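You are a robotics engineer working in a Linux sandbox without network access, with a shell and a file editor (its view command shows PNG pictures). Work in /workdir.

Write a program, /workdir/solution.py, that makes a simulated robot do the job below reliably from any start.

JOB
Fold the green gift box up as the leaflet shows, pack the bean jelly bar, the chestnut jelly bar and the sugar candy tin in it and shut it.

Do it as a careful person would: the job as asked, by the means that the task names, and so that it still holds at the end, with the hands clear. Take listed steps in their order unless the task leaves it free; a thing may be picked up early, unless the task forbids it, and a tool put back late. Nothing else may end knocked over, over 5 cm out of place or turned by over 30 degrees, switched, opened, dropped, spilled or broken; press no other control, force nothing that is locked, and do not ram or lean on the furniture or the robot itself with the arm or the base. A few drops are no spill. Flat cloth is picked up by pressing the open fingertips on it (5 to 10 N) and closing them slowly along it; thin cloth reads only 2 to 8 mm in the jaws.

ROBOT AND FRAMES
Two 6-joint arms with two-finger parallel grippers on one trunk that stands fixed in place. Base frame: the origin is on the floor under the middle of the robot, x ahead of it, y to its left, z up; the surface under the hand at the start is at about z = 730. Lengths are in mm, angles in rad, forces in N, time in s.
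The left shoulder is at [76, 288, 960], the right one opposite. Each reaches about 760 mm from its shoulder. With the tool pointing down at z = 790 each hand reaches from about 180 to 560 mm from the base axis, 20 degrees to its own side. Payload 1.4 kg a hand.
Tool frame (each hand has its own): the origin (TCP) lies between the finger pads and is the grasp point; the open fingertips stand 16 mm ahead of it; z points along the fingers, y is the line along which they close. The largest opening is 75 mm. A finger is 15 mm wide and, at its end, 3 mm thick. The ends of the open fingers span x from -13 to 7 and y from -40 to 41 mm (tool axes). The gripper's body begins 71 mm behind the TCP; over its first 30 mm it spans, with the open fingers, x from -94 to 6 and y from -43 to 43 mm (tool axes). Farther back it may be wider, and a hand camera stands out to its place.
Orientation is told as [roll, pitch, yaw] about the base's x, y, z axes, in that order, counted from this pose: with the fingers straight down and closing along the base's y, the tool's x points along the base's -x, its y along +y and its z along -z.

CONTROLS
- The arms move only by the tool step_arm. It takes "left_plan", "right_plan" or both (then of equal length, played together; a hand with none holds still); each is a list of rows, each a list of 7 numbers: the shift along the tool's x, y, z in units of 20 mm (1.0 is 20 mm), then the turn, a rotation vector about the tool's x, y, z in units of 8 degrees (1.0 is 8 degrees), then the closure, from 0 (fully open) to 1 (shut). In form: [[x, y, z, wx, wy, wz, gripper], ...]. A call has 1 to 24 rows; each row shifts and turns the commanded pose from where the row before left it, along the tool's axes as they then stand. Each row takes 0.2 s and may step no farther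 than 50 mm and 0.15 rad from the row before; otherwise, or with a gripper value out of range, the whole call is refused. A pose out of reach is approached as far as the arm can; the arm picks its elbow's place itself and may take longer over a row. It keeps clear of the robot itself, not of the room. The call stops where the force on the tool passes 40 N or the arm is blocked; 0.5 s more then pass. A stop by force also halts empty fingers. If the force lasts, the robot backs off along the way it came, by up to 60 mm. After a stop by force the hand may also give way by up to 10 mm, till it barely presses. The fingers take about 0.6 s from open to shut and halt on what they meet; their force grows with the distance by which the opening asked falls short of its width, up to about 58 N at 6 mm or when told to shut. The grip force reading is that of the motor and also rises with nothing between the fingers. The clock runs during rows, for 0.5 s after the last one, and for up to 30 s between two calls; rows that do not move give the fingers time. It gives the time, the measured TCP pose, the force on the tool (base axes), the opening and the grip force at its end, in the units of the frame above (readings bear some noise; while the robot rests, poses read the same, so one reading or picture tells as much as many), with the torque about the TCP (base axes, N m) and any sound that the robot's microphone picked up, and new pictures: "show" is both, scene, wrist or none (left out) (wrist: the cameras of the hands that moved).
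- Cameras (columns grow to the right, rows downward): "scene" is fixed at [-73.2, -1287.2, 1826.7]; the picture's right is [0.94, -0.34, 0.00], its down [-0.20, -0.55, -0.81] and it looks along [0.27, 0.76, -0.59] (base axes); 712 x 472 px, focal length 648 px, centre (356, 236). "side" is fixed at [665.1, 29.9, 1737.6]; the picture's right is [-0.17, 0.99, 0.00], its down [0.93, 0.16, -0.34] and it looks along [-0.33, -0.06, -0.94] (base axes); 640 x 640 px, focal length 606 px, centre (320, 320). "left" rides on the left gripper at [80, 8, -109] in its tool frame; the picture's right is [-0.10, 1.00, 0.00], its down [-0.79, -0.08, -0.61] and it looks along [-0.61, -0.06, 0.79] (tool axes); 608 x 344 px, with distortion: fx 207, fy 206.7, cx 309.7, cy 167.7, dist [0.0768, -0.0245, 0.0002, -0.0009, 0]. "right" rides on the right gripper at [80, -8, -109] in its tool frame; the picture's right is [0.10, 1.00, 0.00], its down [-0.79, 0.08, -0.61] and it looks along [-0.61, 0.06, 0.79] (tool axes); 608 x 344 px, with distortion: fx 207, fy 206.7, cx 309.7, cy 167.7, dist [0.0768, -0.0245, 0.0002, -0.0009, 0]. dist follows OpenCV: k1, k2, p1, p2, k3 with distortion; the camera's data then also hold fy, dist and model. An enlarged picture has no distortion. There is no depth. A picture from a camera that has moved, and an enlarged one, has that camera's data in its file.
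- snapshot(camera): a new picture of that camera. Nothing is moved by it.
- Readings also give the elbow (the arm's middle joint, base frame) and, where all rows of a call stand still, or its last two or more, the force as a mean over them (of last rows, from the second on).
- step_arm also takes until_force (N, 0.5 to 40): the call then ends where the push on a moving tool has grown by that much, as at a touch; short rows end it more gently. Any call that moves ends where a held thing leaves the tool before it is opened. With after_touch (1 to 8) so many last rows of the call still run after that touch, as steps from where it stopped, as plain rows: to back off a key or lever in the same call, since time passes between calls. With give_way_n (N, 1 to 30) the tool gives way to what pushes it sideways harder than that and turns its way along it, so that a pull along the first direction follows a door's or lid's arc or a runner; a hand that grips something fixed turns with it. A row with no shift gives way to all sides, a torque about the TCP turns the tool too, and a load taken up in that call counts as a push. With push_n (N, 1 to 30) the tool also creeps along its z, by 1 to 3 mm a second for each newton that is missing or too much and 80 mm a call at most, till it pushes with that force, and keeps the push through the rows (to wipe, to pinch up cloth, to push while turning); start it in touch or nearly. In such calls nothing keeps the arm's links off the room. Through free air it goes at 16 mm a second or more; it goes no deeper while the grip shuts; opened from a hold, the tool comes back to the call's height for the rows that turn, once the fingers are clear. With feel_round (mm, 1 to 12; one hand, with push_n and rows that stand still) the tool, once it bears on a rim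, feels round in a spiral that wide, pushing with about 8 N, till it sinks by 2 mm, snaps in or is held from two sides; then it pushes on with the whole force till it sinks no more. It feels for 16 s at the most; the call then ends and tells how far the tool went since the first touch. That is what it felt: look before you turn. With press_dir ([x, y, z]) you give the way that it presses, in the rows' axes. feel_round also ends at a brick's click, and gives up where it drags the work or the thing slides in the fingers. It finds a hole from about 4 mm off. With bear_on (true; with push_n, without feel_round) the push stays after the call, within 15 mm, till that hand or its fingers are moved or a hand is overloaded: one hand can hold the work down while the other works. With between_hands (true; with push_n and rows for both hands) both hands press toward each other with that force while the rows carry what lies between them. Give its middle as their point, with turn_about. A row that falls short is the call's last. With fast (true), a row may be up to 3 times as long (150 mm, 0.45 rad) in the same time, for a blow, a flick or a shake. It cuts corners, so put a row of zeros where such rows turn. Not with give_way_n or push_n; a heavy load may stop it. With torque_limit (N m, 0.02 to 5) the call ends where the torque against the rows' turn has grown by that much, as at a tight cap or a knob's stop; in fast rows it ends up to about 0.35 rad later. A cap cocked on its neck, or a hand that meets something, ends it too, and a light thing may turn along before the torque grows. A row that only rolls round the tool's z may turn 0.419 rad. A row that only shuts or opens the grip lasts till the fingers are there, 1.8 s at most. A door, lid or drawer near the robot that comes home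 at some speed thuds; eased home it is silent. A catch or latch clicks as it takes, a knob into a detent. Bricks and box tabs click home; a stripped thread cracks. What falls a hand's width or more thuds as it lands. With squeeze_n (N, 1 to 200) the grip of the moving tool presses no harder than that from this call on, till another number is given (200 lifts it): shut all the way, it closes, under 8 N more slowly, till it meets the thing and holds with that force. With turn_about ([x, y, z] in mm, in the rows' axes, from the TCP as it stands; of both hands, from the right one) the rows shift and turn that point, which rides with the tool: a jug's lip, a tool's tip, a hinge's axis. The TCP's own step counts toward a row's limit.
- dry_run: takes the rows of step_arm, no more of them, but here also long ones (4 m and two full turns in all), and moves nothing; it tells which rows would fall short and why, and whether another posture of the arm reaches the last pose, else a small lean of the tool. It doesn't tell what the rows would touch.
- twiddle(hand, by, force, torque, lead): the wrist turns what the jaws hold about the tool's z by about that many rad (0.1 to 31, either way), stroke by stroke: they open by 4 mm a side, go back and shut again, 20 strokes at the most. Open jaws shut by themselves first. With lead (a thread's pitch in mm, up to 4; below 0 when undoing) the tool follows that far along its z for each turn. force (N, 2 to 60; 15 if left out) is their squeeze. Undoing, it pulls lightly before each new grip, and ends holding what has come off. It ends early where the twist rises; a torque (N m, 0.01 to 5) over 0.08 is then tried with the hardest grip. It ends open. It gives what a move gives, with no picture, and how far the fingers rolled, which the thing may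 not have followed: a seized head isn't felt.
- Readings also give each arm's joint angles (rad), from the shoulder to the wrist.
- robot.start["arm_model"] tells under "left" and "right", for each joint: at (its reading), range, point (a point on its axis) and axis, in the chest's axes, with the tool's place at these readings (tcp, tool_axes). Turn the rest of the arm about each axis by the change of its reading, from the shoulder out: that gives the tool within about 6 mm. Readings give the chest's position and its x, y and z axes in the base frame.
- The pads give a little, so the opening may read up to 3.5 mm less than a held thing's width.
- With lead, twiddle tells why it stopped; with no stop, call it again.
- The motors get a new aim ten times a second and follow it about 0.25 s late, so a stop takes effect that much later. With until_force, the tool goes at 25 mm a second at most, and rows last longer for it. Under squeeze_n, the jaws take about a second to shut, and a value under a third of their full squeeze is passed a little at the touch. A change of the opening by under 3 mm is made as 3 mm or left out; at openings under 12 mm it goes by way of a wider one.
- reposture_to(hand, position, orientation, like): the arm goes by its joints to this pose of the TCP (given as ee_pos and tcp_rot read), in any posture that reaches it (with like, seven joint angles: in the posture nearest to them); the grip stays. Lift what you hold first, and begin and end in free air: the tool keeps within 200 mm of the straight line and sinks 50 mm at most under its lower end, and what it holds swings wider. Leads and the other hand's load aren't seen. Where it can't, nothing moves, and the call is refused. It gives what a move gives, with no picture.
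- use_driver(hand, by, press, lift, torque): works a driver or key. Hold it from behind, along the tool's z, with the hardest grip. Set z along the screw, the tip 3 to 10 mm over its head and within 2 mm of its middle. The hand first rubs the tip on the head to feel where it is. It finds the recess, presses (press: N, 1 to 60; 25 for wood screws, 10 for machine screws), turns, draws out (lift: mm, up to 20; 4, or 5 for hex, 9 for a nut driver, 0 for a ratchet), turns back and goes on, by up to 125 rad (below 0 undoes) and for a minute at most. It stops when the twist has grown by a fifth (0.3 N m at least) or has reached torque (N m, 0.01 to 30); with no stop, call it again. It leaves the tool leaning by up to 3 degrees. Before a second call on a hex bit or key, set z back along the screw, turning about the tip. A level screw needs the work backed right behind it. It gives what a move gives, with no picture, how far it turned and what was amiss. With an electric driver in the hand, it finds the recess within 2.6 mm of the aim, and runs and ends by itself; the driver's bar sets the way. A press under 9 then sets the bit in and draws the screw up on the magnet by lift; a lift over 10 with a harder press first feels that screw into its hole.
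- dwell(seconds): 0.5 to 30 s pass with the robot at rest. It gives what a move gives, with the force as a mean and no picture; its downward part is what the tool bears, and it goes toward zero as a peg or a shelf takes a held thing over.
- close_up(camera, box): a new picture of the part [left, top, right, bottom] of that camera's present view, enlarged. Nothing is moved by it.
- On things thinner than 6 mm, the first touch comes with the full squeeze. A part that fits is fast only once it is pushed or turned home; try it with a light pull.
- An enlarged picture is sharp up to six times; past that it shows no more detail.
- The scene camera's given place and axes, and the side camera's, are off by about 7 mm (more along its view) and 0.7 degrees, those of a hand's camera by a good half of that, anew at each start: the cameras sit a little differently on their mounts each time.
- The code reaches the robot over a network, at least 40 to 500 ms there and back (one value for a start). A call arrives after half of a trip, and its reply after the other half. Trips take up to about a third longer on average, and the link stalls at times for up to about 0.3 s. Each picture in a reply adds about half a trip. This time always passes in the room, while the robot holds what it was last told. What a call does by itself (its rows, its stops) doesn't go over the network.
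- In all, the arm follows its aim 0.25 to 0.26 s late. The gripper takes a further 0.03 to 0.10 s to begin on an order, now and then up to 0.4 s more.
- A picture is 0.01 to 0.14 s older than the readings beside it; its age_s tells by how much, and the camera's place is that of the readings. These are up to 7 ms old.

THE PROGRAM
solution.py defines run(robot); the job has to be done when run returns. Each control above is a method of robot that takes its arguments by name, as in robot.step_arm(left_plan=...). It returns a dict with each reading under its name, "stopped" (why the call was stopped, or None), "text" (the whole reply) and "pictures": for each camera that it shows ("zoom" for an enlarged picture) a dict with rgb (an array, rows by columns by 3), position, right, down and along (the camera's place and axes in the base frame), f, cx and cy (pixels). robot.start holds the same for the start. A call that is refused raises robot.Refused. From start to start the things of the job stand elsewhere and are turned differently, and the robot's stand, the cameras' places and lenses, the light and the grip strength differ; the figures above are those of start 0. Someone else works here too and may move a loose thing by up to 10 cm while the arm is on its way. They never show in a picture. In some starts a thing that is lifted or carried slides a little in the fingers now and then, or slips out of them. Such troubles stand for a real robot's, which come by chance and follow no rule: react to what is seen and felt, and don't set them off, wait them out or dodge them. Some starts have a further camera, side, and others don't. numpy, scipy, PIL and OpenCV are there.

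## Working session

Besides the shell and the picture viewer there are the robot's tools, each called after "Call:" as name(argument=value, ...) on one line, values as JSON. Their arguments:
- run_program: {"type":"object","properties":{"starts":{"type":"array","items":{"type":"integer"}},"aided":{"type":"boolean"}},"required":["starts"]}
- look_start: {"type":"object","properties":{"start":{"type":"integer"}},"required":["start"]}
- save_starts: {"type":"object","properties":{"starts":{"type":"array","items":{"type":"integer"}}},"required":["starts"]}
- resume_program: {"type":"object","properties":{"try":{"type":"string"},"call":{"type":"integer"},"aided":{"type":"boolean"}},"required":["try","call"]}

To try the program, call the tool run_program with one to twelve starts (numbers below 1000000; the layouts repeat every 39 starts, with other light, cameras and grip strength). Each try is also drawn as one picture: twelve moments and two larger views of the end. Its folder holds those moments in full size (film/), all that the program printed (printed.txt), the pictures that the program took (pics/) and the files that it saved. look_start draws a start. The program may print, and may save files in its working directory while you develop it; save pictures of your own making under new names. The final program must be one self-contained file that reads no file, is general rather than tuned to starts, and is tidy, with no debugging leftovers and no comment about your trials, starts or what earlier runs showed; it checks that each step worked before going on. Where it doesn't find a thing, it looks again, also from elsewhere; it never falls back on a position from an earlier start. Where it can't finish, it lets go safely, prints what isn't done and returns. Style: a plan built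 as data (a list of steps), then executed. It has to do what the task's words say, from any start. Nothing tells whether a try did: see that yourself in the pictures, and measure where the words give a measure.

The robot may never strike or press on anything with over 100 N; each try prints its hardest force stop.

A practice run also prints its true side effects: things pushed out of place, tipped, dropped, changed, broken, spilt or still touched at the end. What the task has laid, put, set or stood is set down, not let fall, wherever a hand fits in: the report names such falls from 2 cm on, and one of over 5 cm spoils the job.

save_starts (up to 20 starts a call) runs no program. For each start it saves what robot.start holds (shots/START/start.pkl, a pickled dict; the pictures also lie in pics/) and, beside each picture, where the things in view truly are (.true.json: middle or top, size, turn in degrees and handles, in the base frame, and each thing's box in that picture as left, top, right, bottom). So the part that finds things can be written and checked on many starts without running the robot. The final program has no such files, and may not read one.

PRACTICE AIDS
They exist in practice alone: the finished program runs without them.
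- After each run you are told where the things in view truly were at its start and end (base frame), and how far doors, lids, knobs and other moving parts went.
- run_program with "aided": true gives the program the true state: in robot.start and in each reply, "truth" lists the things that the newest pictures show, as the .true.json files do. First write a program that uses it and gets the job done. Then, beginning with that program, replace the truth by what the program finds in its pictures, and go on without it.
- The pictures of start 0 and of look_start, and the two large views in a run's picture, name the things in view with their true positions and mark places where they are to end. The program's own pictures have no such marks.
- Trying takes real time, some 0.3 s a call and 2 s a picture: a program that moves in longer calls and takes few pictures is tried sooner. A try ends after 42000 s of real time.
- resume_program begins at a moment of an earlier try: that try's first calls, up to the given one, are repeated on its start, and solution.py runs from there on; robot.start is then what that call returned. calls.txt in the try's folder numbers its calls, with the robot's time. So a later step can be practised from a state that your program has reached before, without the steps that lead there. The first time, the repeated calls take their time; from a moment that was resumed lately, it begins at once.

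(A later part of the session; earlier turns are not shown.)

```bash
cd /workdir && ls && wc -l src/* dev/* && cat mk.sh l.sh w.sh
```

```text
__pycache__
dev
l.sh
mk.sh
mont.py
pics
runs
shots
solution.py
src
start0
tmp
topview.py
v.sh
w.sh
   89 src/a_geom.py
  143 src/b_arm.py
  108 src/c_blank.py
  268 src/d_vision.py
  164 src/e_rig.py
  197 src/f_job.py
   14 dev/clear.py
   15 dev/e1.py
   25 dev/e2.py
   18 dev/e3.py
   20 dev/e4.py
   21 dev/e5.py
   66 dev/harness.py
  100 dev/lib0.py
   59 dev/mock.py
   14 dev/x1.py
   21 dev/x10.py
   14 dev/x11.py
   13 dev/x2.py
   18 dev/x3.py
   27 dev/x4.py
   31 dev/x5.py
   40 dev/x6.py
   26 dev/x7.py
   45 dev/x8.py
   13 dev/x9.py
   13 dev/x9a.py
 1582 total
#!/bin/bash
# mk.sh dev/xN.py [ck.pkl]
{ cat src/[a-y]_*.py dev/harness.py; python3 - "$2" <<'PY'
import sys,base64,zlib,pickle
f=sys.argv[1]
print('CK=',repr(base64.b64encode(zlib.compress(open(f,'rb').read())) if f else None))
if f: print('resume at',f.split('/')[1],pickle.load(open(f,'rb'))[0],file=sys.stderr)
PY
cat $1; } > solution.py; python3 -m py_compile solution.py
#!/bin/bash
cat $(ls -d runs/* | tail -1)/log.txt
#!/bin/bash
# w.sh cols width n1 n2 ... : montage of look_N.jpg of the latest run (or $R)
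d=${R:-$(ls -d runs/* | tail -1)}; c=$1; w=$2; shift; shift
python3 - $d $c $w "$@" <<'PY'
import sys,glob,cv2,numpy as np
d,c,w=sys.argv[1],int(sys.argv[2]),int(sys.argv[3])
fs=[f'{d}/look_{int(n):03d}.jpg' for n in sys.argv[4:]] or sorted(glob.glob(d+'/look_*.jpg'))
ims=[]
for f in fs:
    i=cv2.imread(f);ims+=np.hsplit(i,i.shape[1]//816) if i.shape[1]%816==0 else [i]
ims=[cv2.resize(i,(w,int(w*.69)),interpolation=cv2.INTER_AREA) for i in ims]
while len(ims)%c: ims.append(ims[0]*0)
cv2.imwrite('tmp/a.png',np.vstack([np.hstack(ims[i:i+c]) for i in range(0,len(ims),c)]))
PY
```

```bash
cd /workdir && cat src/a_geom.py src/b_arm.py src/c_blank.py
```

```text
from collections import namedtuple
from functools import lru_cache
from itertools import product

import cv2
import numpy as np
from scipy.optimize import least_squares
from scipy.spatial import cKDTree
from scipy.spatial.transform import Rotation

# ---------------------------------------------------------------- geometry

TABLE = 730.0
HANDS = {"left": 1, "right": -1}
DOWN = np.diag([-1.0, 1.0, -1.0])
UP = np.array([0.0, 0.0, 1.0])


def vec(*values):
    return np.array(values, float)


def unit(v):
    return v / np.linalg.norm(v, axis=-1, keepdims=True)


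def turn(rotation):
    return cv2.Rodrigues(np.array(rotation, float))[0]


def rotvec(matrix):
    return cv2.Rodrigues(np.ascontiguousarray(matrix))[0].ravel()


def rx(deg):
    return turn([np.radians(deg), 0, 0])


def ry(deg):
    return turn([0, np.radians(deg), 0])


def rz(deg):
    return turn([0, 0, np.radians(deg)])


def wrap(deg, period=360.0):
    return (deg + period / 2) % period - period / 2


def frame(p=(0, 0, 0), R=np.eye(3)):
    T = np.eye(4)
    T[:3, :3], T[:3, 3] = R, p
    return T


def inverse(T):
    return frame(-T[:3, :3].T @ T[:3, 3], T[:3, :3].T)


def carry(T, points):
    return np.asarray(points, float) @ T[:3, :3].T + T[:3, 3]


def about(point, R):
    return frame(point - R @ point, R)


def yaw_of(T):
    return np.degrees(np.arctan2(T[1, 0], T[0, 0]))


def on_table(x, y, yaw=0.0):
    return frame((x, y, TABLE), rz(yaw))


def level(T):
    return on_table(*T[:2, 3], yaw_of(T))


def inside(polygon, points):
    """Which of the plane points lie within the polygon."""
    a, b = polygon, np.roll(polygon, -1, 0)
    x, y = points[:, :1], points[:, 1:2]
    spans = (a[:, 1] > y) != (b[:, 1] > y)
    cross = a[:, 0] + (y - a[:, 1]) * (b[:, 0] - a[:, 0]) / (b[:, 1] - a[:, 1] + 1e-12)
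    return (spans & (x < cross)).sum(1) % 2 == 1


# ---------------------------------------------------------------- the arms

UPPER_ARM, FOREARM, WRIST, BEND = 264.0, 252.24, 74.0, np.radians(13.76)
TOOL = vec(44, 0, 166.3)
JOINT_LOW = np.radians([-140, -86, 25, -84, -84, -114])
JOINT_HIGH = np.radians([140, 116, 170, 84, 84, 114])
CHEST_FRONT, CHEST_BOTTOM = 185.0, 810.0
SHOULDER_TORQUE = 6200.0  # N mm; with more, the shoulder lags so far that the arm counts as blocked
STIFFNESS = vec(80, 80, 80, 10, 10, 10) * 1000.0


def arm_chain(hand, q):
    """The tool's frame, and a point on each joint's axis with that axis."""
    heading = turn([0, 0, q[0]])
    pitch = q[1] + q[2] + q[3]
    along = lambda angle: heading @ vec(np.sin(angle), 0, np.cos(angle))
    foot = vec(60, 300 * HANDS[hand], 960)
    shoulder = foot + 20 * heading[:, 0]
    elbow = shoulder + UPPER_ARM * along(q[1])
    cuff = elbow + FOREARM * along(q[1] + q[2] - BEND)
    wrist = cuff + WRIST * along(pitch)
    R4 = heading @ turn([0, pitch - np.pi, 0])
    R5 = R4 @ turn([q[4], 0, 0])
    R = R5 @ turn([0, 0, q[5]]) @ DOWN
    points = np.array([foot, shoulder, elbow, cuff, wrist, wrist])
    axes = np.array([heading[:, 2], heading[:, 1], heading[:, 1], heading[:, 1], R4[:, 0], R5[:, 2]])
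    return frame(wrist + R @ TOOL, R), points, axes


def forward(hand, q):
    return arm_chain(hand, q)[0]


def backward(hand, T):
    w = carry(T, -TOOL) - vec(60, 300 * HANDS[hand], 960)
    heading = np.arctan2(w[1], w[0])
    pitch, q4, q5 = Rotation.from_matrix(turn([0, 0, -heading]) @ T[:3, :3] @ DOWN).as_euler("YXZ")
    pitch += np.pi
    r, z = np.hypot(w[0], w[1]) - 20 - WRIST * np.sin(pitch), w[2] - WRIST * np.cos(pitch)
    elbow = np.arccos(np.clip((r * r + z * z - UPPER_ARM ** 2 - FOREARM ** 2) / (2 * UPPER_ARM * FOREARM), -1, 1))
    shoulder = np.arctan2(r, z) - np.arctan2(FOREARM * np.sin(elbow), UPPER_ARM + FOREARM * np.cos(elbow))
    return vec(heading, shoulder, elbow + BEND, pitch - shoulder - elbow - BEND, q4, q5)


SAG = np.radians([0, 0.07, 0.04, 0.35, 0.4, 0])
PLAY = np.radians([0, 0, 0, 0.09, 0.06, 0])
FRICTION = np.radians([0.1, 0.27, 0.22, 0.09, 0.14, 0.15])
TIP = vec(1, 0, 16)
JAWS = 75.0


def droop(hand, q):
    """How far the links hang beyond their motors under their own weight."""
    T, points, axes = arm_chain(hand, q)
    centres = np.vstack([(points[1:4] + points[2:5]) / 2, carry(T, [(-44, 0, -150), (-40, 0, -90)])])
    levers = centres[:, None] - points
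    torques = (axes[:, 1] * levers[..., 0] - axes[:, 0] * levers[..., 1]) * np.tri(5, 6, 1)
    torque = vec(1.2, 0.9, 0.45, 0.35, 0.6) @ torques * 0.00981
    return SAG * (torque - vec(0, 8.5, 4.2, 0, 0, 0)) + PLAY * np.tanh(torque / 0.05)


def read_frame(reply, hand):
    return frame(reply[hand + "_ee_pos"], Rotation.from_euler("xyz", reply[hand + "_tcp_rot"]).as_matrix() @ DOWN)


def camera_frame(picture):
    axes = np.array([picture["right"], picture["down"], picture["along"]]).T
    return frame(picture["position"], Rotation.from_matrix(axes).as_matrix())


def corners(xs, ys, zs):
    return np.array([(x, y, z) for x in xs for y in ys for z in zs], float)


HAND_RIM = np.vstack([corners((-94, 7), (-44, 44), (-101, -62)), corners((-75, -13), (-31, 31), (-200, -140)),
                      corners((95,), (-20, 20), (-135, -95))])


def hand_pieces(gap):
    """The gripper as convex pieces, in tool axes."""
    sections = [((-5, 7), 3, 17), ((-24, 7), 8, -11), ((-60, 7), 26, -52), ((-90, 7), 29, -74)]
    pieces = [corners((-94, 7), (-44, 44), (-101, -62)), corners((-75, -13), (-31, 31), (-200, -101))]
    for s in (-1, 1):
        rings = [corners(xs, (s * gap / 2, s * (gap / 2 + thick)), [z]) for xs, thick, z in sections]
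        pieces += [np.vstack(pair) for pair in zip(rings, rings[1:])]
    return pieces


CAMERA_PIECES = [corners((68, 95), (-20, 20), (-128, -98)), corners((-20, 70), (-8, 8), (-150, -125))]


@lru_cache(maxsize=None)
def hand_cloud(gap):
    """Points all through the gripper and its camera, in tool axes."""
    t = np.linspace(0, 1, 7)[:, None, None, None]
    points = np.vstack([(p[:, None] * t + p * (1 - t)).reshape(-1, 3) for p in hand_pieces(gap) + CAMERA_PIECES])
    return points[np.unique(np.round(points / 7), axis=0, return_index=True)[1]]


BALL = 64 * unit(np.delete(corners(*[(-1, 0, 1)] * 3), 13, 0))


def arm_cloud(hand, q):
    """Points over the links from the elbow to the wrist."""
    elbow, cuff, wrist = arm_chain(hand, q)[1][2:5]
    return (np.vstack([np.linspace(elbow, cuff, 12), np.linspace(cuff, wrist, 4)])[:, None] + BALL).reshape(-1, 3)


class Arm:
    """One arm, with the errors that lie between its readings and the truth."""

    def __init__(self, hand, reply):
        self.hand = hand
        self.errors = np.zeros(15)  # joint offsets, shift of the foot, shift and turn of the camera
        self.command = read_frame(reply, hand)
        self.read_mount = inverse(self.command) @ camera_frame(reply["pictures"][hand])
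        self.heading = np.zeros(6)
        self.adrift = True

    def tool(self, q, errors=None):
        e = self.errors if errors is None else errors
        return frame(e[6:9]) @ forward(self.hand, q + e[:6] + droop(self.hand, q))

    def mount(self, errors=None):
        e = self.errors if errors is None else errors
        return self.read_mount @ frame(e[9:12], turn(e[12:15]))

    def motors(self, T, force=np.zeros(3), point=TIP):
        """The motor angles that bring the tool to T and make it push with that force at that point."""
        q = backward(self.hand, frame(-self.errors[6:9]) @ T)
        reached, points, axes = arm_chain(self.hand, q)
        torque = np.cross(axes, carry(reached, point) - points) @ force
        q = q - self.errors[:6]
        return q - droop(self.hand, q) + torque * (1 / STIFFNESS + SAG / 1000)

    def room(self, T, force=np.zeros(3), point=TIP):
        """How many degrees the joints are from their limits at T, or how many mm the hand is from the chest."""
        q = np.array([self.motors(T), self.motors(T, force, point)])
        rim = carry(T, HAND_RIM)
        chest = np.maximum(rim[:, 0] - CHEST_FRONT, CHEST_BOTTOM - rim[:, 2])
        return min(np.degrees(np.minimum(q - JOINT_LOW, JOINT_HIGH - q)).min(), chest.min())


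# ---------------------------------------------------------------- the blank
# Box frame: origin on the table under the middle of the floor panel, u toward the lid, v to the left.

CARD = 3.0


def mirrored(half):
    return half + [(u, -v) for u, v in reversed(half)]


def blank_panels():
    """name -> (parent, point on the crease, axis about which it folds up, outline)"""
    panels = {
        "floor": (None, (0, 0), (0, 1), mirrored([(-59.1, 81.5), (59.2, 81.5)])),
        "front wall": ("floor", (-59.1, 0), (0, 1), mirrored([(-100, 83), (-59.1, 83)])),
        "wall top": ("front wall", (-100, 0), (0, 1), mirrored([(-106.9, 78.8), (-100, 79.2)])),
        "inner wall": ("wall top", (-106.9, 0), (0, 1), mirrored(
            [(-146.3, 27), (-149.3, 30), (-149.3, 60), (-146.3, 63.5), (-146.3, 75.7), (-106.9, 78.8)])),
        "back wall": ("floor", (59.2, 0), (0, -1), mirrored([(59.2, 81.5), (100, 81.5)])),
        "lid": ("back wall", (100, 0), (0, -1), mirrored([(100, 77), (208.7, 77)])),
        "lid flap": ("lid", (208.7, 0), (0, -1), mirrored([(208.7, 72.2), (241.3, 60.8)])),
    }
    for name, s in HANDS.items():
        pairs = {
            " side": ("floor", (0, 81.5), (s, 0), [(-55.8, 81.5), (-55.8, 122.7), (55.8, 122.7), (55.8, 81.5)]),
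            " front ear": (name + " side", (-55.8, 100), (0, 1),
                           [(-55.8, 84.8), (-109, 84.8), (-109, 110.2), (-89.8, 120.5), (-55.8, 120.5)]),
            " back ear": (name + " side", (55.8, 100), (0, -1),
                          [(55.8, 120.5), (84.4, 120.5), (103.9, 110.3), (103.9, 84.8), (55.8, 84.8)]),
            " lid wing": ("lid", (150, 77), (s, 0),
                          [(107.3, 77), (108, 83.2), (111.2, 88.5), (119.5, 96.8), (130.2, 103.7),
                           (142.8, 110), (189, 110), (202.4, 77)]),
        }
        for part, (parent, (u, v), axis, outline) in pairs.items():
            panels[name + part] = (parent, (u, s * v), axis, [(a, s * b) for a, b in outline])
    return {name: (parent, vec(*point, CARD / 2), vec(*axis, 0), np.array(outline, float))
            for name, (parent, point, axis, outline) in panels.items()}


PANELS = blank_panels()
NAMES = list(PANELS)
CREASES = NAMES[1:]


def lineage(name):
    return [] if name == "floor" else [name] + lineage(PANELS[name][0])


def panel_frames(box, folds):
    """Where each panel's flat coordinates lie, given the box's frame and the folds in degrees."""
    frames = {"floor": box}
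    for name in CREASES:
        parent, point, axis, _ = PANELS[name]
        frames[name] = frames[parent] @ about(point, turn(axis * np.radians(folds[name])))
    return frames


def cut_edges(spacing=3.0):
    """Points along the cut edges of the blank: their panels, flat places and outward normals."""
    owners, places, normals = [], [], []
    for index, name in enumerate(NAMES):
        outline = PANELS[name][3]
        for a, b in zip(outline, np.roll(outline, -1, 0)):
            count = int(np.linalg.norm(b - a) / spacing)
            if count < 2:
                continue
            points = a + np.outer((np.arange(count) + 0.5) / count, b - a)
            normal = unit(vec(a[1] - b[1], b[0] - a[0]))
            if inside(outline, (a + b)[None] / 2 + 0.5 * normal)[0]:
                normal = -normal
            cut = ~np.any([inside(panel[3], points + 0.5 * normal) for panel in PANELS.values()], 0)
            owners += [index] * cut.sum()
            places += list(points[cut])
            normals += [normal] * cut.sum()
    return np.array(owners), np.array(places), np.array(normals)


EDGE_PANEL, EDGE_PLACE, EDGE_NORMAL = cut_edges()
MIDDLE = vec(46, 0, 0)


def blank_cloud(box, folds):
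    """Points all over the card."""
    grid = corners(np.arange(-148, 242, 6), np.arange(-120, 121, 6), [CARD / 2])
    return np.vstack([carry(T, grid[inside(PANELS[name][3], grid[:, :2])]) for name, T in panel_frames(box, folds).items()])


def between(start, goal):
    """Poses of the flat blank as its middle goes straight from one pose to the other and it turns evenly."""
    a, b, twist = carry(start, MIDDLE), carry(goal, MIDDLE), wrap(yaw_of(goal) - yaw_of(start))
    count = 2 + int(max(abs(twist) / 8, np.linalg.norm(b - a) / 25))
    return [frame(a + (b - a) * t, rz(yaw_of(start) + twist * t)) @ frame(-MIDDLE) for t in np.linspace(0, 1, count)]


def slide_spots(poses):
    """A spot on the blank for each hand that stays within its reach, and apart from the other, in all poses."""
    spots = corners(np.arange(-130, 231, 20), np.arange(-100, 101, 20), [CARD])
    spots = spots[np.any([inside(panel[3], spots[:, :2]) for panel in PANELS.values()], 0)
                  & (np.linalg.norm(spots[:, None, :2] - EDGE_PLACE, axis=2).min(1) > 14)]
    places = np.array([carry(pose, spots)[:, :2] for pose in poses])
    ease = [np.minimum(500 - np.linalg.norm(places - (30, 245 * s), axis=2), places[..., 0] - 280).min(0)
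            for s in HANDS.values()]
    apart = (places[:, :, None, 1] - places[:, None, :, 1]).min(0) - 70
    span = np.linalg.norm(spots[:, None] - spots, axis=2)
    score = np.minimum(np.minimum(ease[0][:, None], ease[1]), np.minimum(apart, 30)) + np.minimum(span, 230) / 4
    return spots[list(np.unravel_index(score.argmax(), score.shape))]
```

```bash
cd /workdir && cat src/e_rig.py src/f_job.py
```

```text
# ---------------------------------------------------------------- moving and looking

class Unfinished(Exception):
    """A step could not be done."""


class Halted(Exception):
    """A move was cut short."""


# A place for a point of the tool, with the tool's axes, the jaws' gap and the force to push with.
Aim = namedtuple("Aim", "place axes gap force point")


def aim(base, place, yaw=0.0, lean=(0, 0), gap=0.0, force=(0, 0, 0), finger=0):
    """An aim given in the frame base; lean tips the wrist toward its x and y, finger picks a pad by its side."""
    axes = turn(np.radians([-lean[1], lean[0], 0])) @ rz(yaw) @ DOWN
    return Aim(carry(base, place), base[:3, :3] @ axes, gap, base[:3, :3] @ vec(*force), TIP + (0, finger * gap / 2, 0))


def tool_frame(target):
    return frame(target.place - target.axes @ target.point, target.axes)


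def blend(a, b, t):
    mixed = Aim(*(x + (y - x) * t for x, y in zip(a, b)))
    angles = [Rotation.from_matrix(target.axes @ DOWN).as_euler("XYZ") for target in (a, b)]
    return mixed._replace(axes=Rotation.from_euler("XYZ", angles[0] + (angles[1] - angles[0]) * t).as_matrix() @ DOWN)


def raised(target, height):
    """The same aim without its push, at least that high over the table."""
    return target._replace(place=vec(*target.place[:2], max(target.place[2], TABLE + height)), force=np.zeros(3))


WORLD = frame((0, 0, TABLE))


class Rig:
    """The robot, moved by where its hands truly are."""

    def __init__(self, robot):
        self.robot, self.reply = robot, robot.start
        self.arms = {hand: Arm(hand, robot.start) for hand in HANDS}
        self.aims = {hand: self.reached(hand) for hand in HANDS}
        self.clicks = 0

    def joints(self, hand):
        return backward(hand, read_frame(self.reply, hand))

    def tool(self, hand):
        return self.arms[hand].tool(self.joints(hand))

    def gap(self, hand):
        return float(np.clip(self.reply[hand + "_grip_width"], 0, JAWS))

    def reached(self, hand):
        T = self.tool(hand)
        return Aim(carry(T, TIP), T[:3, :3], self.gap(hand), np.zeros(3), TIP)

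    def eased(self, hand, target):
        """The target, leaned as little as it takes to bring it within the arm's reach."""
        leans = [(0, 0)] + [(size * x, size * y) for size in range(5, 41, 5) for x, y in ((-1, 0), (0, 1), (0, -1), (1, 0))]
        options = (target._replace(axes=turn(np.radians([-y, x, 0])) @ target.axes) for x, y in leans)
        return next((option for option in options if self.room(hand, option) > 1), target)

    def room(self, hand, target):
        return self.arms[hand].room(tool_frame(target), target.force, target.point)

    def bulk(self, hand, target):
        """The room that an arm takes up at that aim, but for the fingertips."""
        arm, T, points = self.arms[hand], tool_frame(target), hand_cloud(round(target.gap))
        links = arm_cloud(hand, arm.motors(T, target.force, target.point))
        return np.vstack([carry(T, points[points[:, 2] < -10]), links])

    def posture(self, hand, place, force, obstacles):
        """The easiest way for the shut fingers to press on a place while the hand keeps clear of the obstacles."""
        tree = cKDTree(obstacles)

        def merit(yaw, lean):
            target = aim(frame(), place, yaw, lean, 0, force)
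            points = self.bulk(hand, target)
            clear = min(tree.query(points, distance_upper_bound=25)[0].min(), points[:, 2].min() - TABLE, 25)
            return min(clear - 10, 3 * self.room(hand, target)) + clear / 5 - np.hypot(*lean) / 8 - abs(yaw) / 40, target

        s = HANDS[hand]
        choices = product(s * np.arange(-90, 61, 30), product((-20, -10, 0, 10), s * np.arange(0, 41, 10)))
        m, c = max(((merit(*choice), choice) for choice in choices), key=lambda option: option[0][0]); log('   posture', hand, round(m[0]), int(c[0]), vec(*c[1]))
        return m[1]

    def row_count(self, hand, a, b, speed):
        swing = np.abs(backward(hand, tool_frame(b)) - backward(hand, tool_frame(a)))
        seconds = max(np.linalg.norm(b.place - a.place) / speed,
                      np.linalg.norm(rotvec(a.axes.T @ b.axes)) / 0.6, swing[5] / 0.6, swing[:3].max() / 0.7,
                      np.linalg.norm(b.force - a.force) / 15, abs(b.gap - a.gap) / (2 * speed))
        return max(1, int(np.ceil(seconds / 0.2)))

    def rows(self, hand, targets):
        arm, rows = self.arms[hand], []
        before = arm.motors(tool_frame(self.aims[hand]), self.aims[hand].force, self.aims[hand].point)
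        for target in targets:
            q = arm.motors(tool_frame(target), target.force, target.point)
            arm.heading = np.clip(arm.heading + (q - before) / FRICTION, -1, 1)
            step = inverse(arm.command) @ forward(hand, q + FRICTION * arm.heading)
            shift, twist = step[:3, 3], rotvec(step[:3, :3])
            shift *= min(1, 49 / (np.linalg.norm(shift) + 1e-9))
            twist *= min(1, 0.148 / (np.linalg.norm(twist) + 1e-9))
            rows.append(np.r_[shift / 20, np.degrees(twist) / 8, np.clip(1 - target.gap / JAWS, 0, 1)].tolist())
            arm.command, before = arm.command @ frame(shift, turn(twist)), q
        return rows

    def move(self, paths, speed=120.0, **options):
        """Take each hand through its aims, together, easing in and out."""
        tracks = {hand: [] for hand in paths}
        for stage in zip(*paths.values()):
            starts = [tracks[hand][-1] if tracks[hand] else self.aims[hand] for hand in paths]
            count = max(self.row_count(*leg, speed) for leg in zip(paths, starts, stage))
            for hand, a, b in zip(paths, starts, stage):
                tracks[hand] += [blend(a, b, (k + 1) / count) for k in range(count)]
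        length = len(next(iter(tracks.values())))
        for part in np.array_split(np.arange(length), int(np.ceil(length / 21))):
            plans = {}
            for hand, track in tracks.items():
                targets = [blend(self.aims[hand], track[part[0]], 0.35)] + [track[k] for k in part]
                targets[-1:] = [blend(targets[-2], targets[-1], t) for t in (0.6, 0.9, 1)]
                plans[hand + "_plan"] = self.rows(hand, targets)
                self.aims[hand] = targets[-1]
            self.reply = self.robot.step_arm(**plans, **options)
            self.clicks += "click" in self.reply["text"]
            if self.reply["stopped"] or "out of reach" in self.reply["text"]:
                raise Halted(self.reply["stopped"] or "a pose was out of reach")

    def anchor(self, hand):
        """In free air, make the robot's own command equal to the one that is kept here."""
        arm = self.arms[hand]
        if arm.adrift:
            angles = Rotation.from_matrix(arm.command[:3, :3] @ DOWN).as_euler("xyz")
            try:
                self.reply = self.robot.reposture_to(hand=hand, position=arm.command[:3, 3].tolist(),
                                                     orientation=angles.tolist(), like=self.reply[hand + "_joint angles"])
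                arm.adrift = False
            except self.robot.Refused:
                pass

    def wait(self, seconds):
        self.reply = self.robot.dwell(seconds=seconds)
        self.clicks += "click" in self.reply["text"]

    def view(self, hand, margin=3):
        """A picture from that hand's camera, with the hands masked."""
        arm = self.arms[hand]
        view = View(self.robot.snapshot(camera=hand)["pictures"][hand])
        view.hand, view.joints = hand, backward(hand, view.camera @ inverse(arm.read_mount))
        view.camera = arm.tool(view.joints) @ arm.mount()
        for other in HANDS:
            own = other == hand
            pieces = hand_pieces(self.gap(other)) + ([] if own else [corners((-20, 100), (-22, 22), (-150, -95))])
            for piece in pieces:
                view.hide(carry(arm.tool(view.joints) if own else self.tool(other), piece), margin if own else 2 * margin)
        if self.aims[hand].force.any():
            view.doubt = 3 * view.doubt
        return view


# ---------------------------------------------------------------- the job

OTHER = {"left": "right", "right": "left"}

# A line on the table in the bench frame, with the hand that works across it and how that hand is turned.
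Line = namedtuple("Line", "hand point outward yaw tilt")
Stroke = namedtuple("Stroke", "path speed hold", defaults=[0])


def cis(deg):
    return np.exp(1j * np.radians(deg))


def underside(radius, fold):
    """A point under a flap that is folded so far, as out from its crease + up * 1j."""
    return (radius - 0.5j * CARD) * cis(fold) + 0.5j * CARD


def sided(hand, base, place, yaw=0.0, lean=(0, 0), gap=0.0, force=(0, 0, 0), finger=0):
    """An aim written for the left hand, mirrored for the right one."""
    s = HANDS[hand]
    return aim(base, vec(*place) * (1, s, 1), s * yaw, (lean[0], s * lean[1]), gap, vec(*force) * (1, s, 1), s * finger)


class Job:
    def __init__(self, robot):
        self.rig = Rig(robot)
        self.box, self.folds = None, dict(FLAT)

    def move(self, speed=120.0, options=None, **paths):
        return self.rig.move(paths, speed, **(options or {}))

    def travel(self, height=75, **targets):
        """Go up, across at that height and down to the targets; two hands swing wide of each other on the way."""
        paths = {}
        for hand, target in targets.items():
            start, end = raised(self.rig.aims[hand], height), raised(target, height)
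            middle = blend(start, end, 0.5)
            middle = middle._replace(place=middle.place + (0, 45 * HANDS[hand] * (len(targets) - 1), 0))
            paths[hand] = [self.rig.eased(hand, via) for via in (start, middle, end, target)]
        self.move(160, **paths)

    def park(self, *hands):
        self.travel(**{hand: sided(hand, WORLD, (340, 270, 190), 0, (5, 20), JAWS) for hand in hands})
        for hand in hands:
            self.rig.anchor(hand)

    def survey(self):
        """Find the blank and use it as a target to learn where the hands truly are."""
        rig = self.rig
        self.park(*HANDS)
        sightings, views = [], {hand: [rig.view(hand, 10)] for hand in HANDS}
        for hand in HANDS:
            sighting = sight_blank(views[hand][0], search_blank(views[hand][0]))
            if sighting:
                sightings.append(sighting)
        view, relative, _ = sightings[0]
        T = view.camera @ inverse(relative)
        self.box = frame((T[0, 3], T[1, 3], TABLE), rz(np.degrees(np.arctan2(T[1, 0], T[0, 0]))))
        self.box, _ = calibrate(rig.arms, sightings, self.box, [])
        middle = frame(np.clip(carry(self.box, (30, 0, 0)), (370, -70, TABLE), (430, 70, TABLE)))
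        poses = [((0, 100, 130), 0, (15, 10)), ((-20, 70, 100), -75, (0, -5)), ((20, -10, 90), -15, (-20, 30)),
                 ((-10, 50, 100), 55, (5, 25))]
        for hand in HANDS:
            for place, yaw, lean in poses:
                self.move(160, **{hand: [sided(hand, middle, place, yaw, lean, JAWS)]})
                view = rig.view(hand, 10)
                views[hand].append(view)
                sighting = sight_blank(view, [self.box]) or sight_blank(view, search_blank(view))
                if sighting:
                    sightings.append(sighting)
            self.park(hand)
        self.box, _ = calibrate(rig.arms, sightings, self.box, [])
        for _ in range(2):
            marks = [(views[hand][0], finger_marks(rig.arms[hand], views[hand])) for hand in HANDS]
            self.box, misfit = calibrate(rig.arms, sightings, self.box, marks)
        rig.aims = {hand: rig.reached(hand) for hand in HANDS}
        log('misfit', misfit)

    @property
    def bench(self):
        """The working frame: under the middle of the floor panel, x toward the left side, y toward the front wall."""
        return level(self.box) @ frame(R=rz(90))

    def at(self, *place_and_posture, **more):
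        return aim(self.bench, *place_and_posture, **more)

    def look(self, hands, loose=None):
        """Measure the box anew from these hands; loose gives the range of each crease that may have moved far."""
        views = [self.rig.view(hand) for hand in hands]
        fit = track_blank(views, self.box, self.folds, loose or {})
        show(self, views, fit)
        if trusted(fit):
            self.box, self.folds = fit.box, fit.folds
        return trusted(fit)

    def slide(self, goal):
        """With a fingertip of each hand on the flat blank, slide and turn it to the goal."""
        poses = between(level(self.box), goal)
        spots = slide_spots(poses)
        paths = {}
        for hand, spot in zip(HANDS, spots):
            places = np.array([carry(pose, spot) for pose in poses]) - (0, 0, TABLE)
            drags = 2.2 * unit(np.gradient(places, axis=0) + 1e-6)
            paths[hand] = [aim(WORLD, place, 0, (-5, 18 * HANDS[hand]), 0, drag + (0, 0, -5))
                           for place, drag in zip(places, drags)]
        self.travel(**{hand: raised(path[0], 12) for hand, path in paths.items()})
        self.move(40, **{hand: [path[0]._replace(force=vec(0, 0, -5))] for hand, path in paths.items()})
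        self.move(60, **paths)
        self.move(40, **{hand: [path[-1]._replace(force=vec(0, 0, -5)), raised(path[-1], 12)] for hand, path in paths.items()})
        self.box = goal

    def watch(self, y=0.0, loose=None):
        """Lift both hands over that part of the box and measure it."""
        base = frame(carry(self.bench, (0, y, 0)))
        self.travel(**{hand: sided(hand, base, (20, 85, 125), 0, (10, 14), JAWS) for hand in HANDS})
        return self.look(HANDS, loose)

    def work(self, hand, strokes, spot, shapes=(), press=18):
        """Pin the card at spot with the other hand while this one makes its strokes."""
        rig, holder = self.rig, OTHER[hand]
        strokes = [stroke._replace(path=[rig.eased(hand, target) for target in stroke.path]) for stroke in strokes]
        obstacles = [rig.bulk(hand, target) for stroke in strokes for target in stroke.path[::2] + stroke.path[-1:]]
        obstacles += [blank_cloud(*shape) for shape in [(self.box, self.folds), *shapes]]
        place = carry(self.bench, (*spot, CARD))
        press = min(press, SHOULDER_TORQUE / np.linalg.norm(place[:2] - (80, 290 * HANDS[holder])))
        pin = rig.posture(holder, place, -press * UP, np.vstack(obstacles))
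        touch, first = raised(pin, 0), strokes[0].path[0]
        self.travel(**{hand: first, holder: raised(pin, 25)})
        self.move(50, **{holder: [touch, pin]})
        for path, speed, hold in strokes:
            counter = [pin._replace(force=vec(*-0.55 * target.force[:2], -press)) for target in path]
            self.move(speed, **{hand: path, holder: counter})
            where(self, hand)
            if hold:
                rig.wait(hold)
        self.move(50, **{holder: [touch, raised(pin, 20)]})

    def pad(self, line, place, lean, gap, force=0j, finger=1):
        """An aim for the outer (1) or inner (-1) finger pad; place and force are given as out from the line + up * 1j."""
        outward = vec(*line.outward, 0)
        side = finger * np.sign(rz(line.yaw)[:, 1] @ outward)
        return self.at(vec(*line.point, place.imag) + place.real * outward, line.yaw,
                       lean * outward[:2] + (0, line.tilt * HANDS[line.hand]), gap, force.real * outward + force.imag * UP, side)

    def heave(self, line, length, spot, angle, bite=7.0, follow=0.8, lean=8):
        """Pin a lying flap and lift the far edge of the blank by friction, so that the flap's crease takes a set."""
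        def pose(fold, inward, onward, clear=0.0):
            return self.pad(line, underside(length + clear, fold), lean - follow * fold, 64, complex(-inward, onward) * cis(fold))

        load = 0.2 + 200 / length
        hinge = about(carry(self.bench, (*line.point, 0)), turn(self.bench[:3, :3] @ np.cross((*line.outward, 0), UP) * np.radians(angle)))
        self.work(line.hand, [
            Stroke([raised(pose(0, 0, 0, 6), 12), pose(0, 0, -3, 4), pose(0, bite + 1, -4), pose(0, bite, -3)], 40),
            Stroke([pose(fold, bite, load * min(1, fold / 13)) for fold in (0.3, 1, 3, *np.linspace(8, angle, 6))], 45),
            Stroke([pose(2 * angle / 3, bite, load), pose(angle / 3, bite, 0), pose(angle / 3, 0, 0), pose(angle / 3, 0, 0, 20)], 80),
        ], spot, [(hinge @ self.box, self.folds)])

    def sweep(self, line, name, length, torque, spot, end, hold=0, lean=15):
        """Put a finger under a flap that stands off the table and fold it to end."""
        start, radius = self.folds[name], length - 12

        def pose(fold, clear=0.0, load=1.0):
            lever = length if fold < 90 - lean else radius
            tip = underside(lever, fold)
            if fold < 90 - lean:
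                tip -= min(tip.imag - 2.5, 12) * cis(90 - lean)
            rise = min(90 - fold, lean + 5)
            force = load * torque * np.clip((fold - start + 3) / 13, 0, 1) / (lever * cis(fold + rise).imag)
            return self.pad(line, tip + clear, lean, 64, -force * cis(-rise))

        back = min(end, 100)
        self.work(line.hand, [
            Stroke([raised(pose(start, 10, 0), 12), pose(start, 8, 0)] + [pose(fold) for fold in np.linspace(start, (start + end) / 2, 12)], 30),
            Stroke([pose(fold) for fold in np.linspace((start + end) / 2 + 4, end, 14)], 30, hold),
            Stroke([pose(fold, 0, load) for fold, load in zip(np.linspace(end, back, 4), (0.8, 0.6, 0.5, 0.4))]
                   + [pose(back - 25, 8, 0), raised(pose(back - 25, 12, 0), length + 15)], 60),
        ], spot, [(self.box, {**self.folds, name: fold}) for fold in (min(end, 90), end)])

    def tuck(self, hand, name, spot, end, hold=0):
        """Swing a standing ear inward with the shut fingers."""
        u, v = np.sign(PANELS[name][1][:2])
        lean = (-2 - 10 * v, 14 * HANDS[hand])

        def pose(fold, clear=0.0, force=1.6):
            T = inverse(self.bench) @ panel_frames(self.box, {**self.folds, name: fold})[name]
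            outward = unit(vec(*-T[:2, 2], 0))
            place = carry(T, (u * 90, v * 107, 0)) + outward * (np.abs(outward) @ (8, 4, 0) + clear)
            return self.at(place, 0, lean, 0, -force * outward)

        start = self.folds[name]
        self.work(hand, [
            Stroke([pose(start, 10, 0)] + [pose(fold) for fold in np.linspace(start, end, 17)], 40, hold),
            Stroke([pose(end - 20, 0, 1), pose(100, 0, 0), pose(80, 4, 0), raised(pose(80, 4, 0), 60)], 60),
        ], spot, [(self.box, {**self.folds, name: end})], 12)
```

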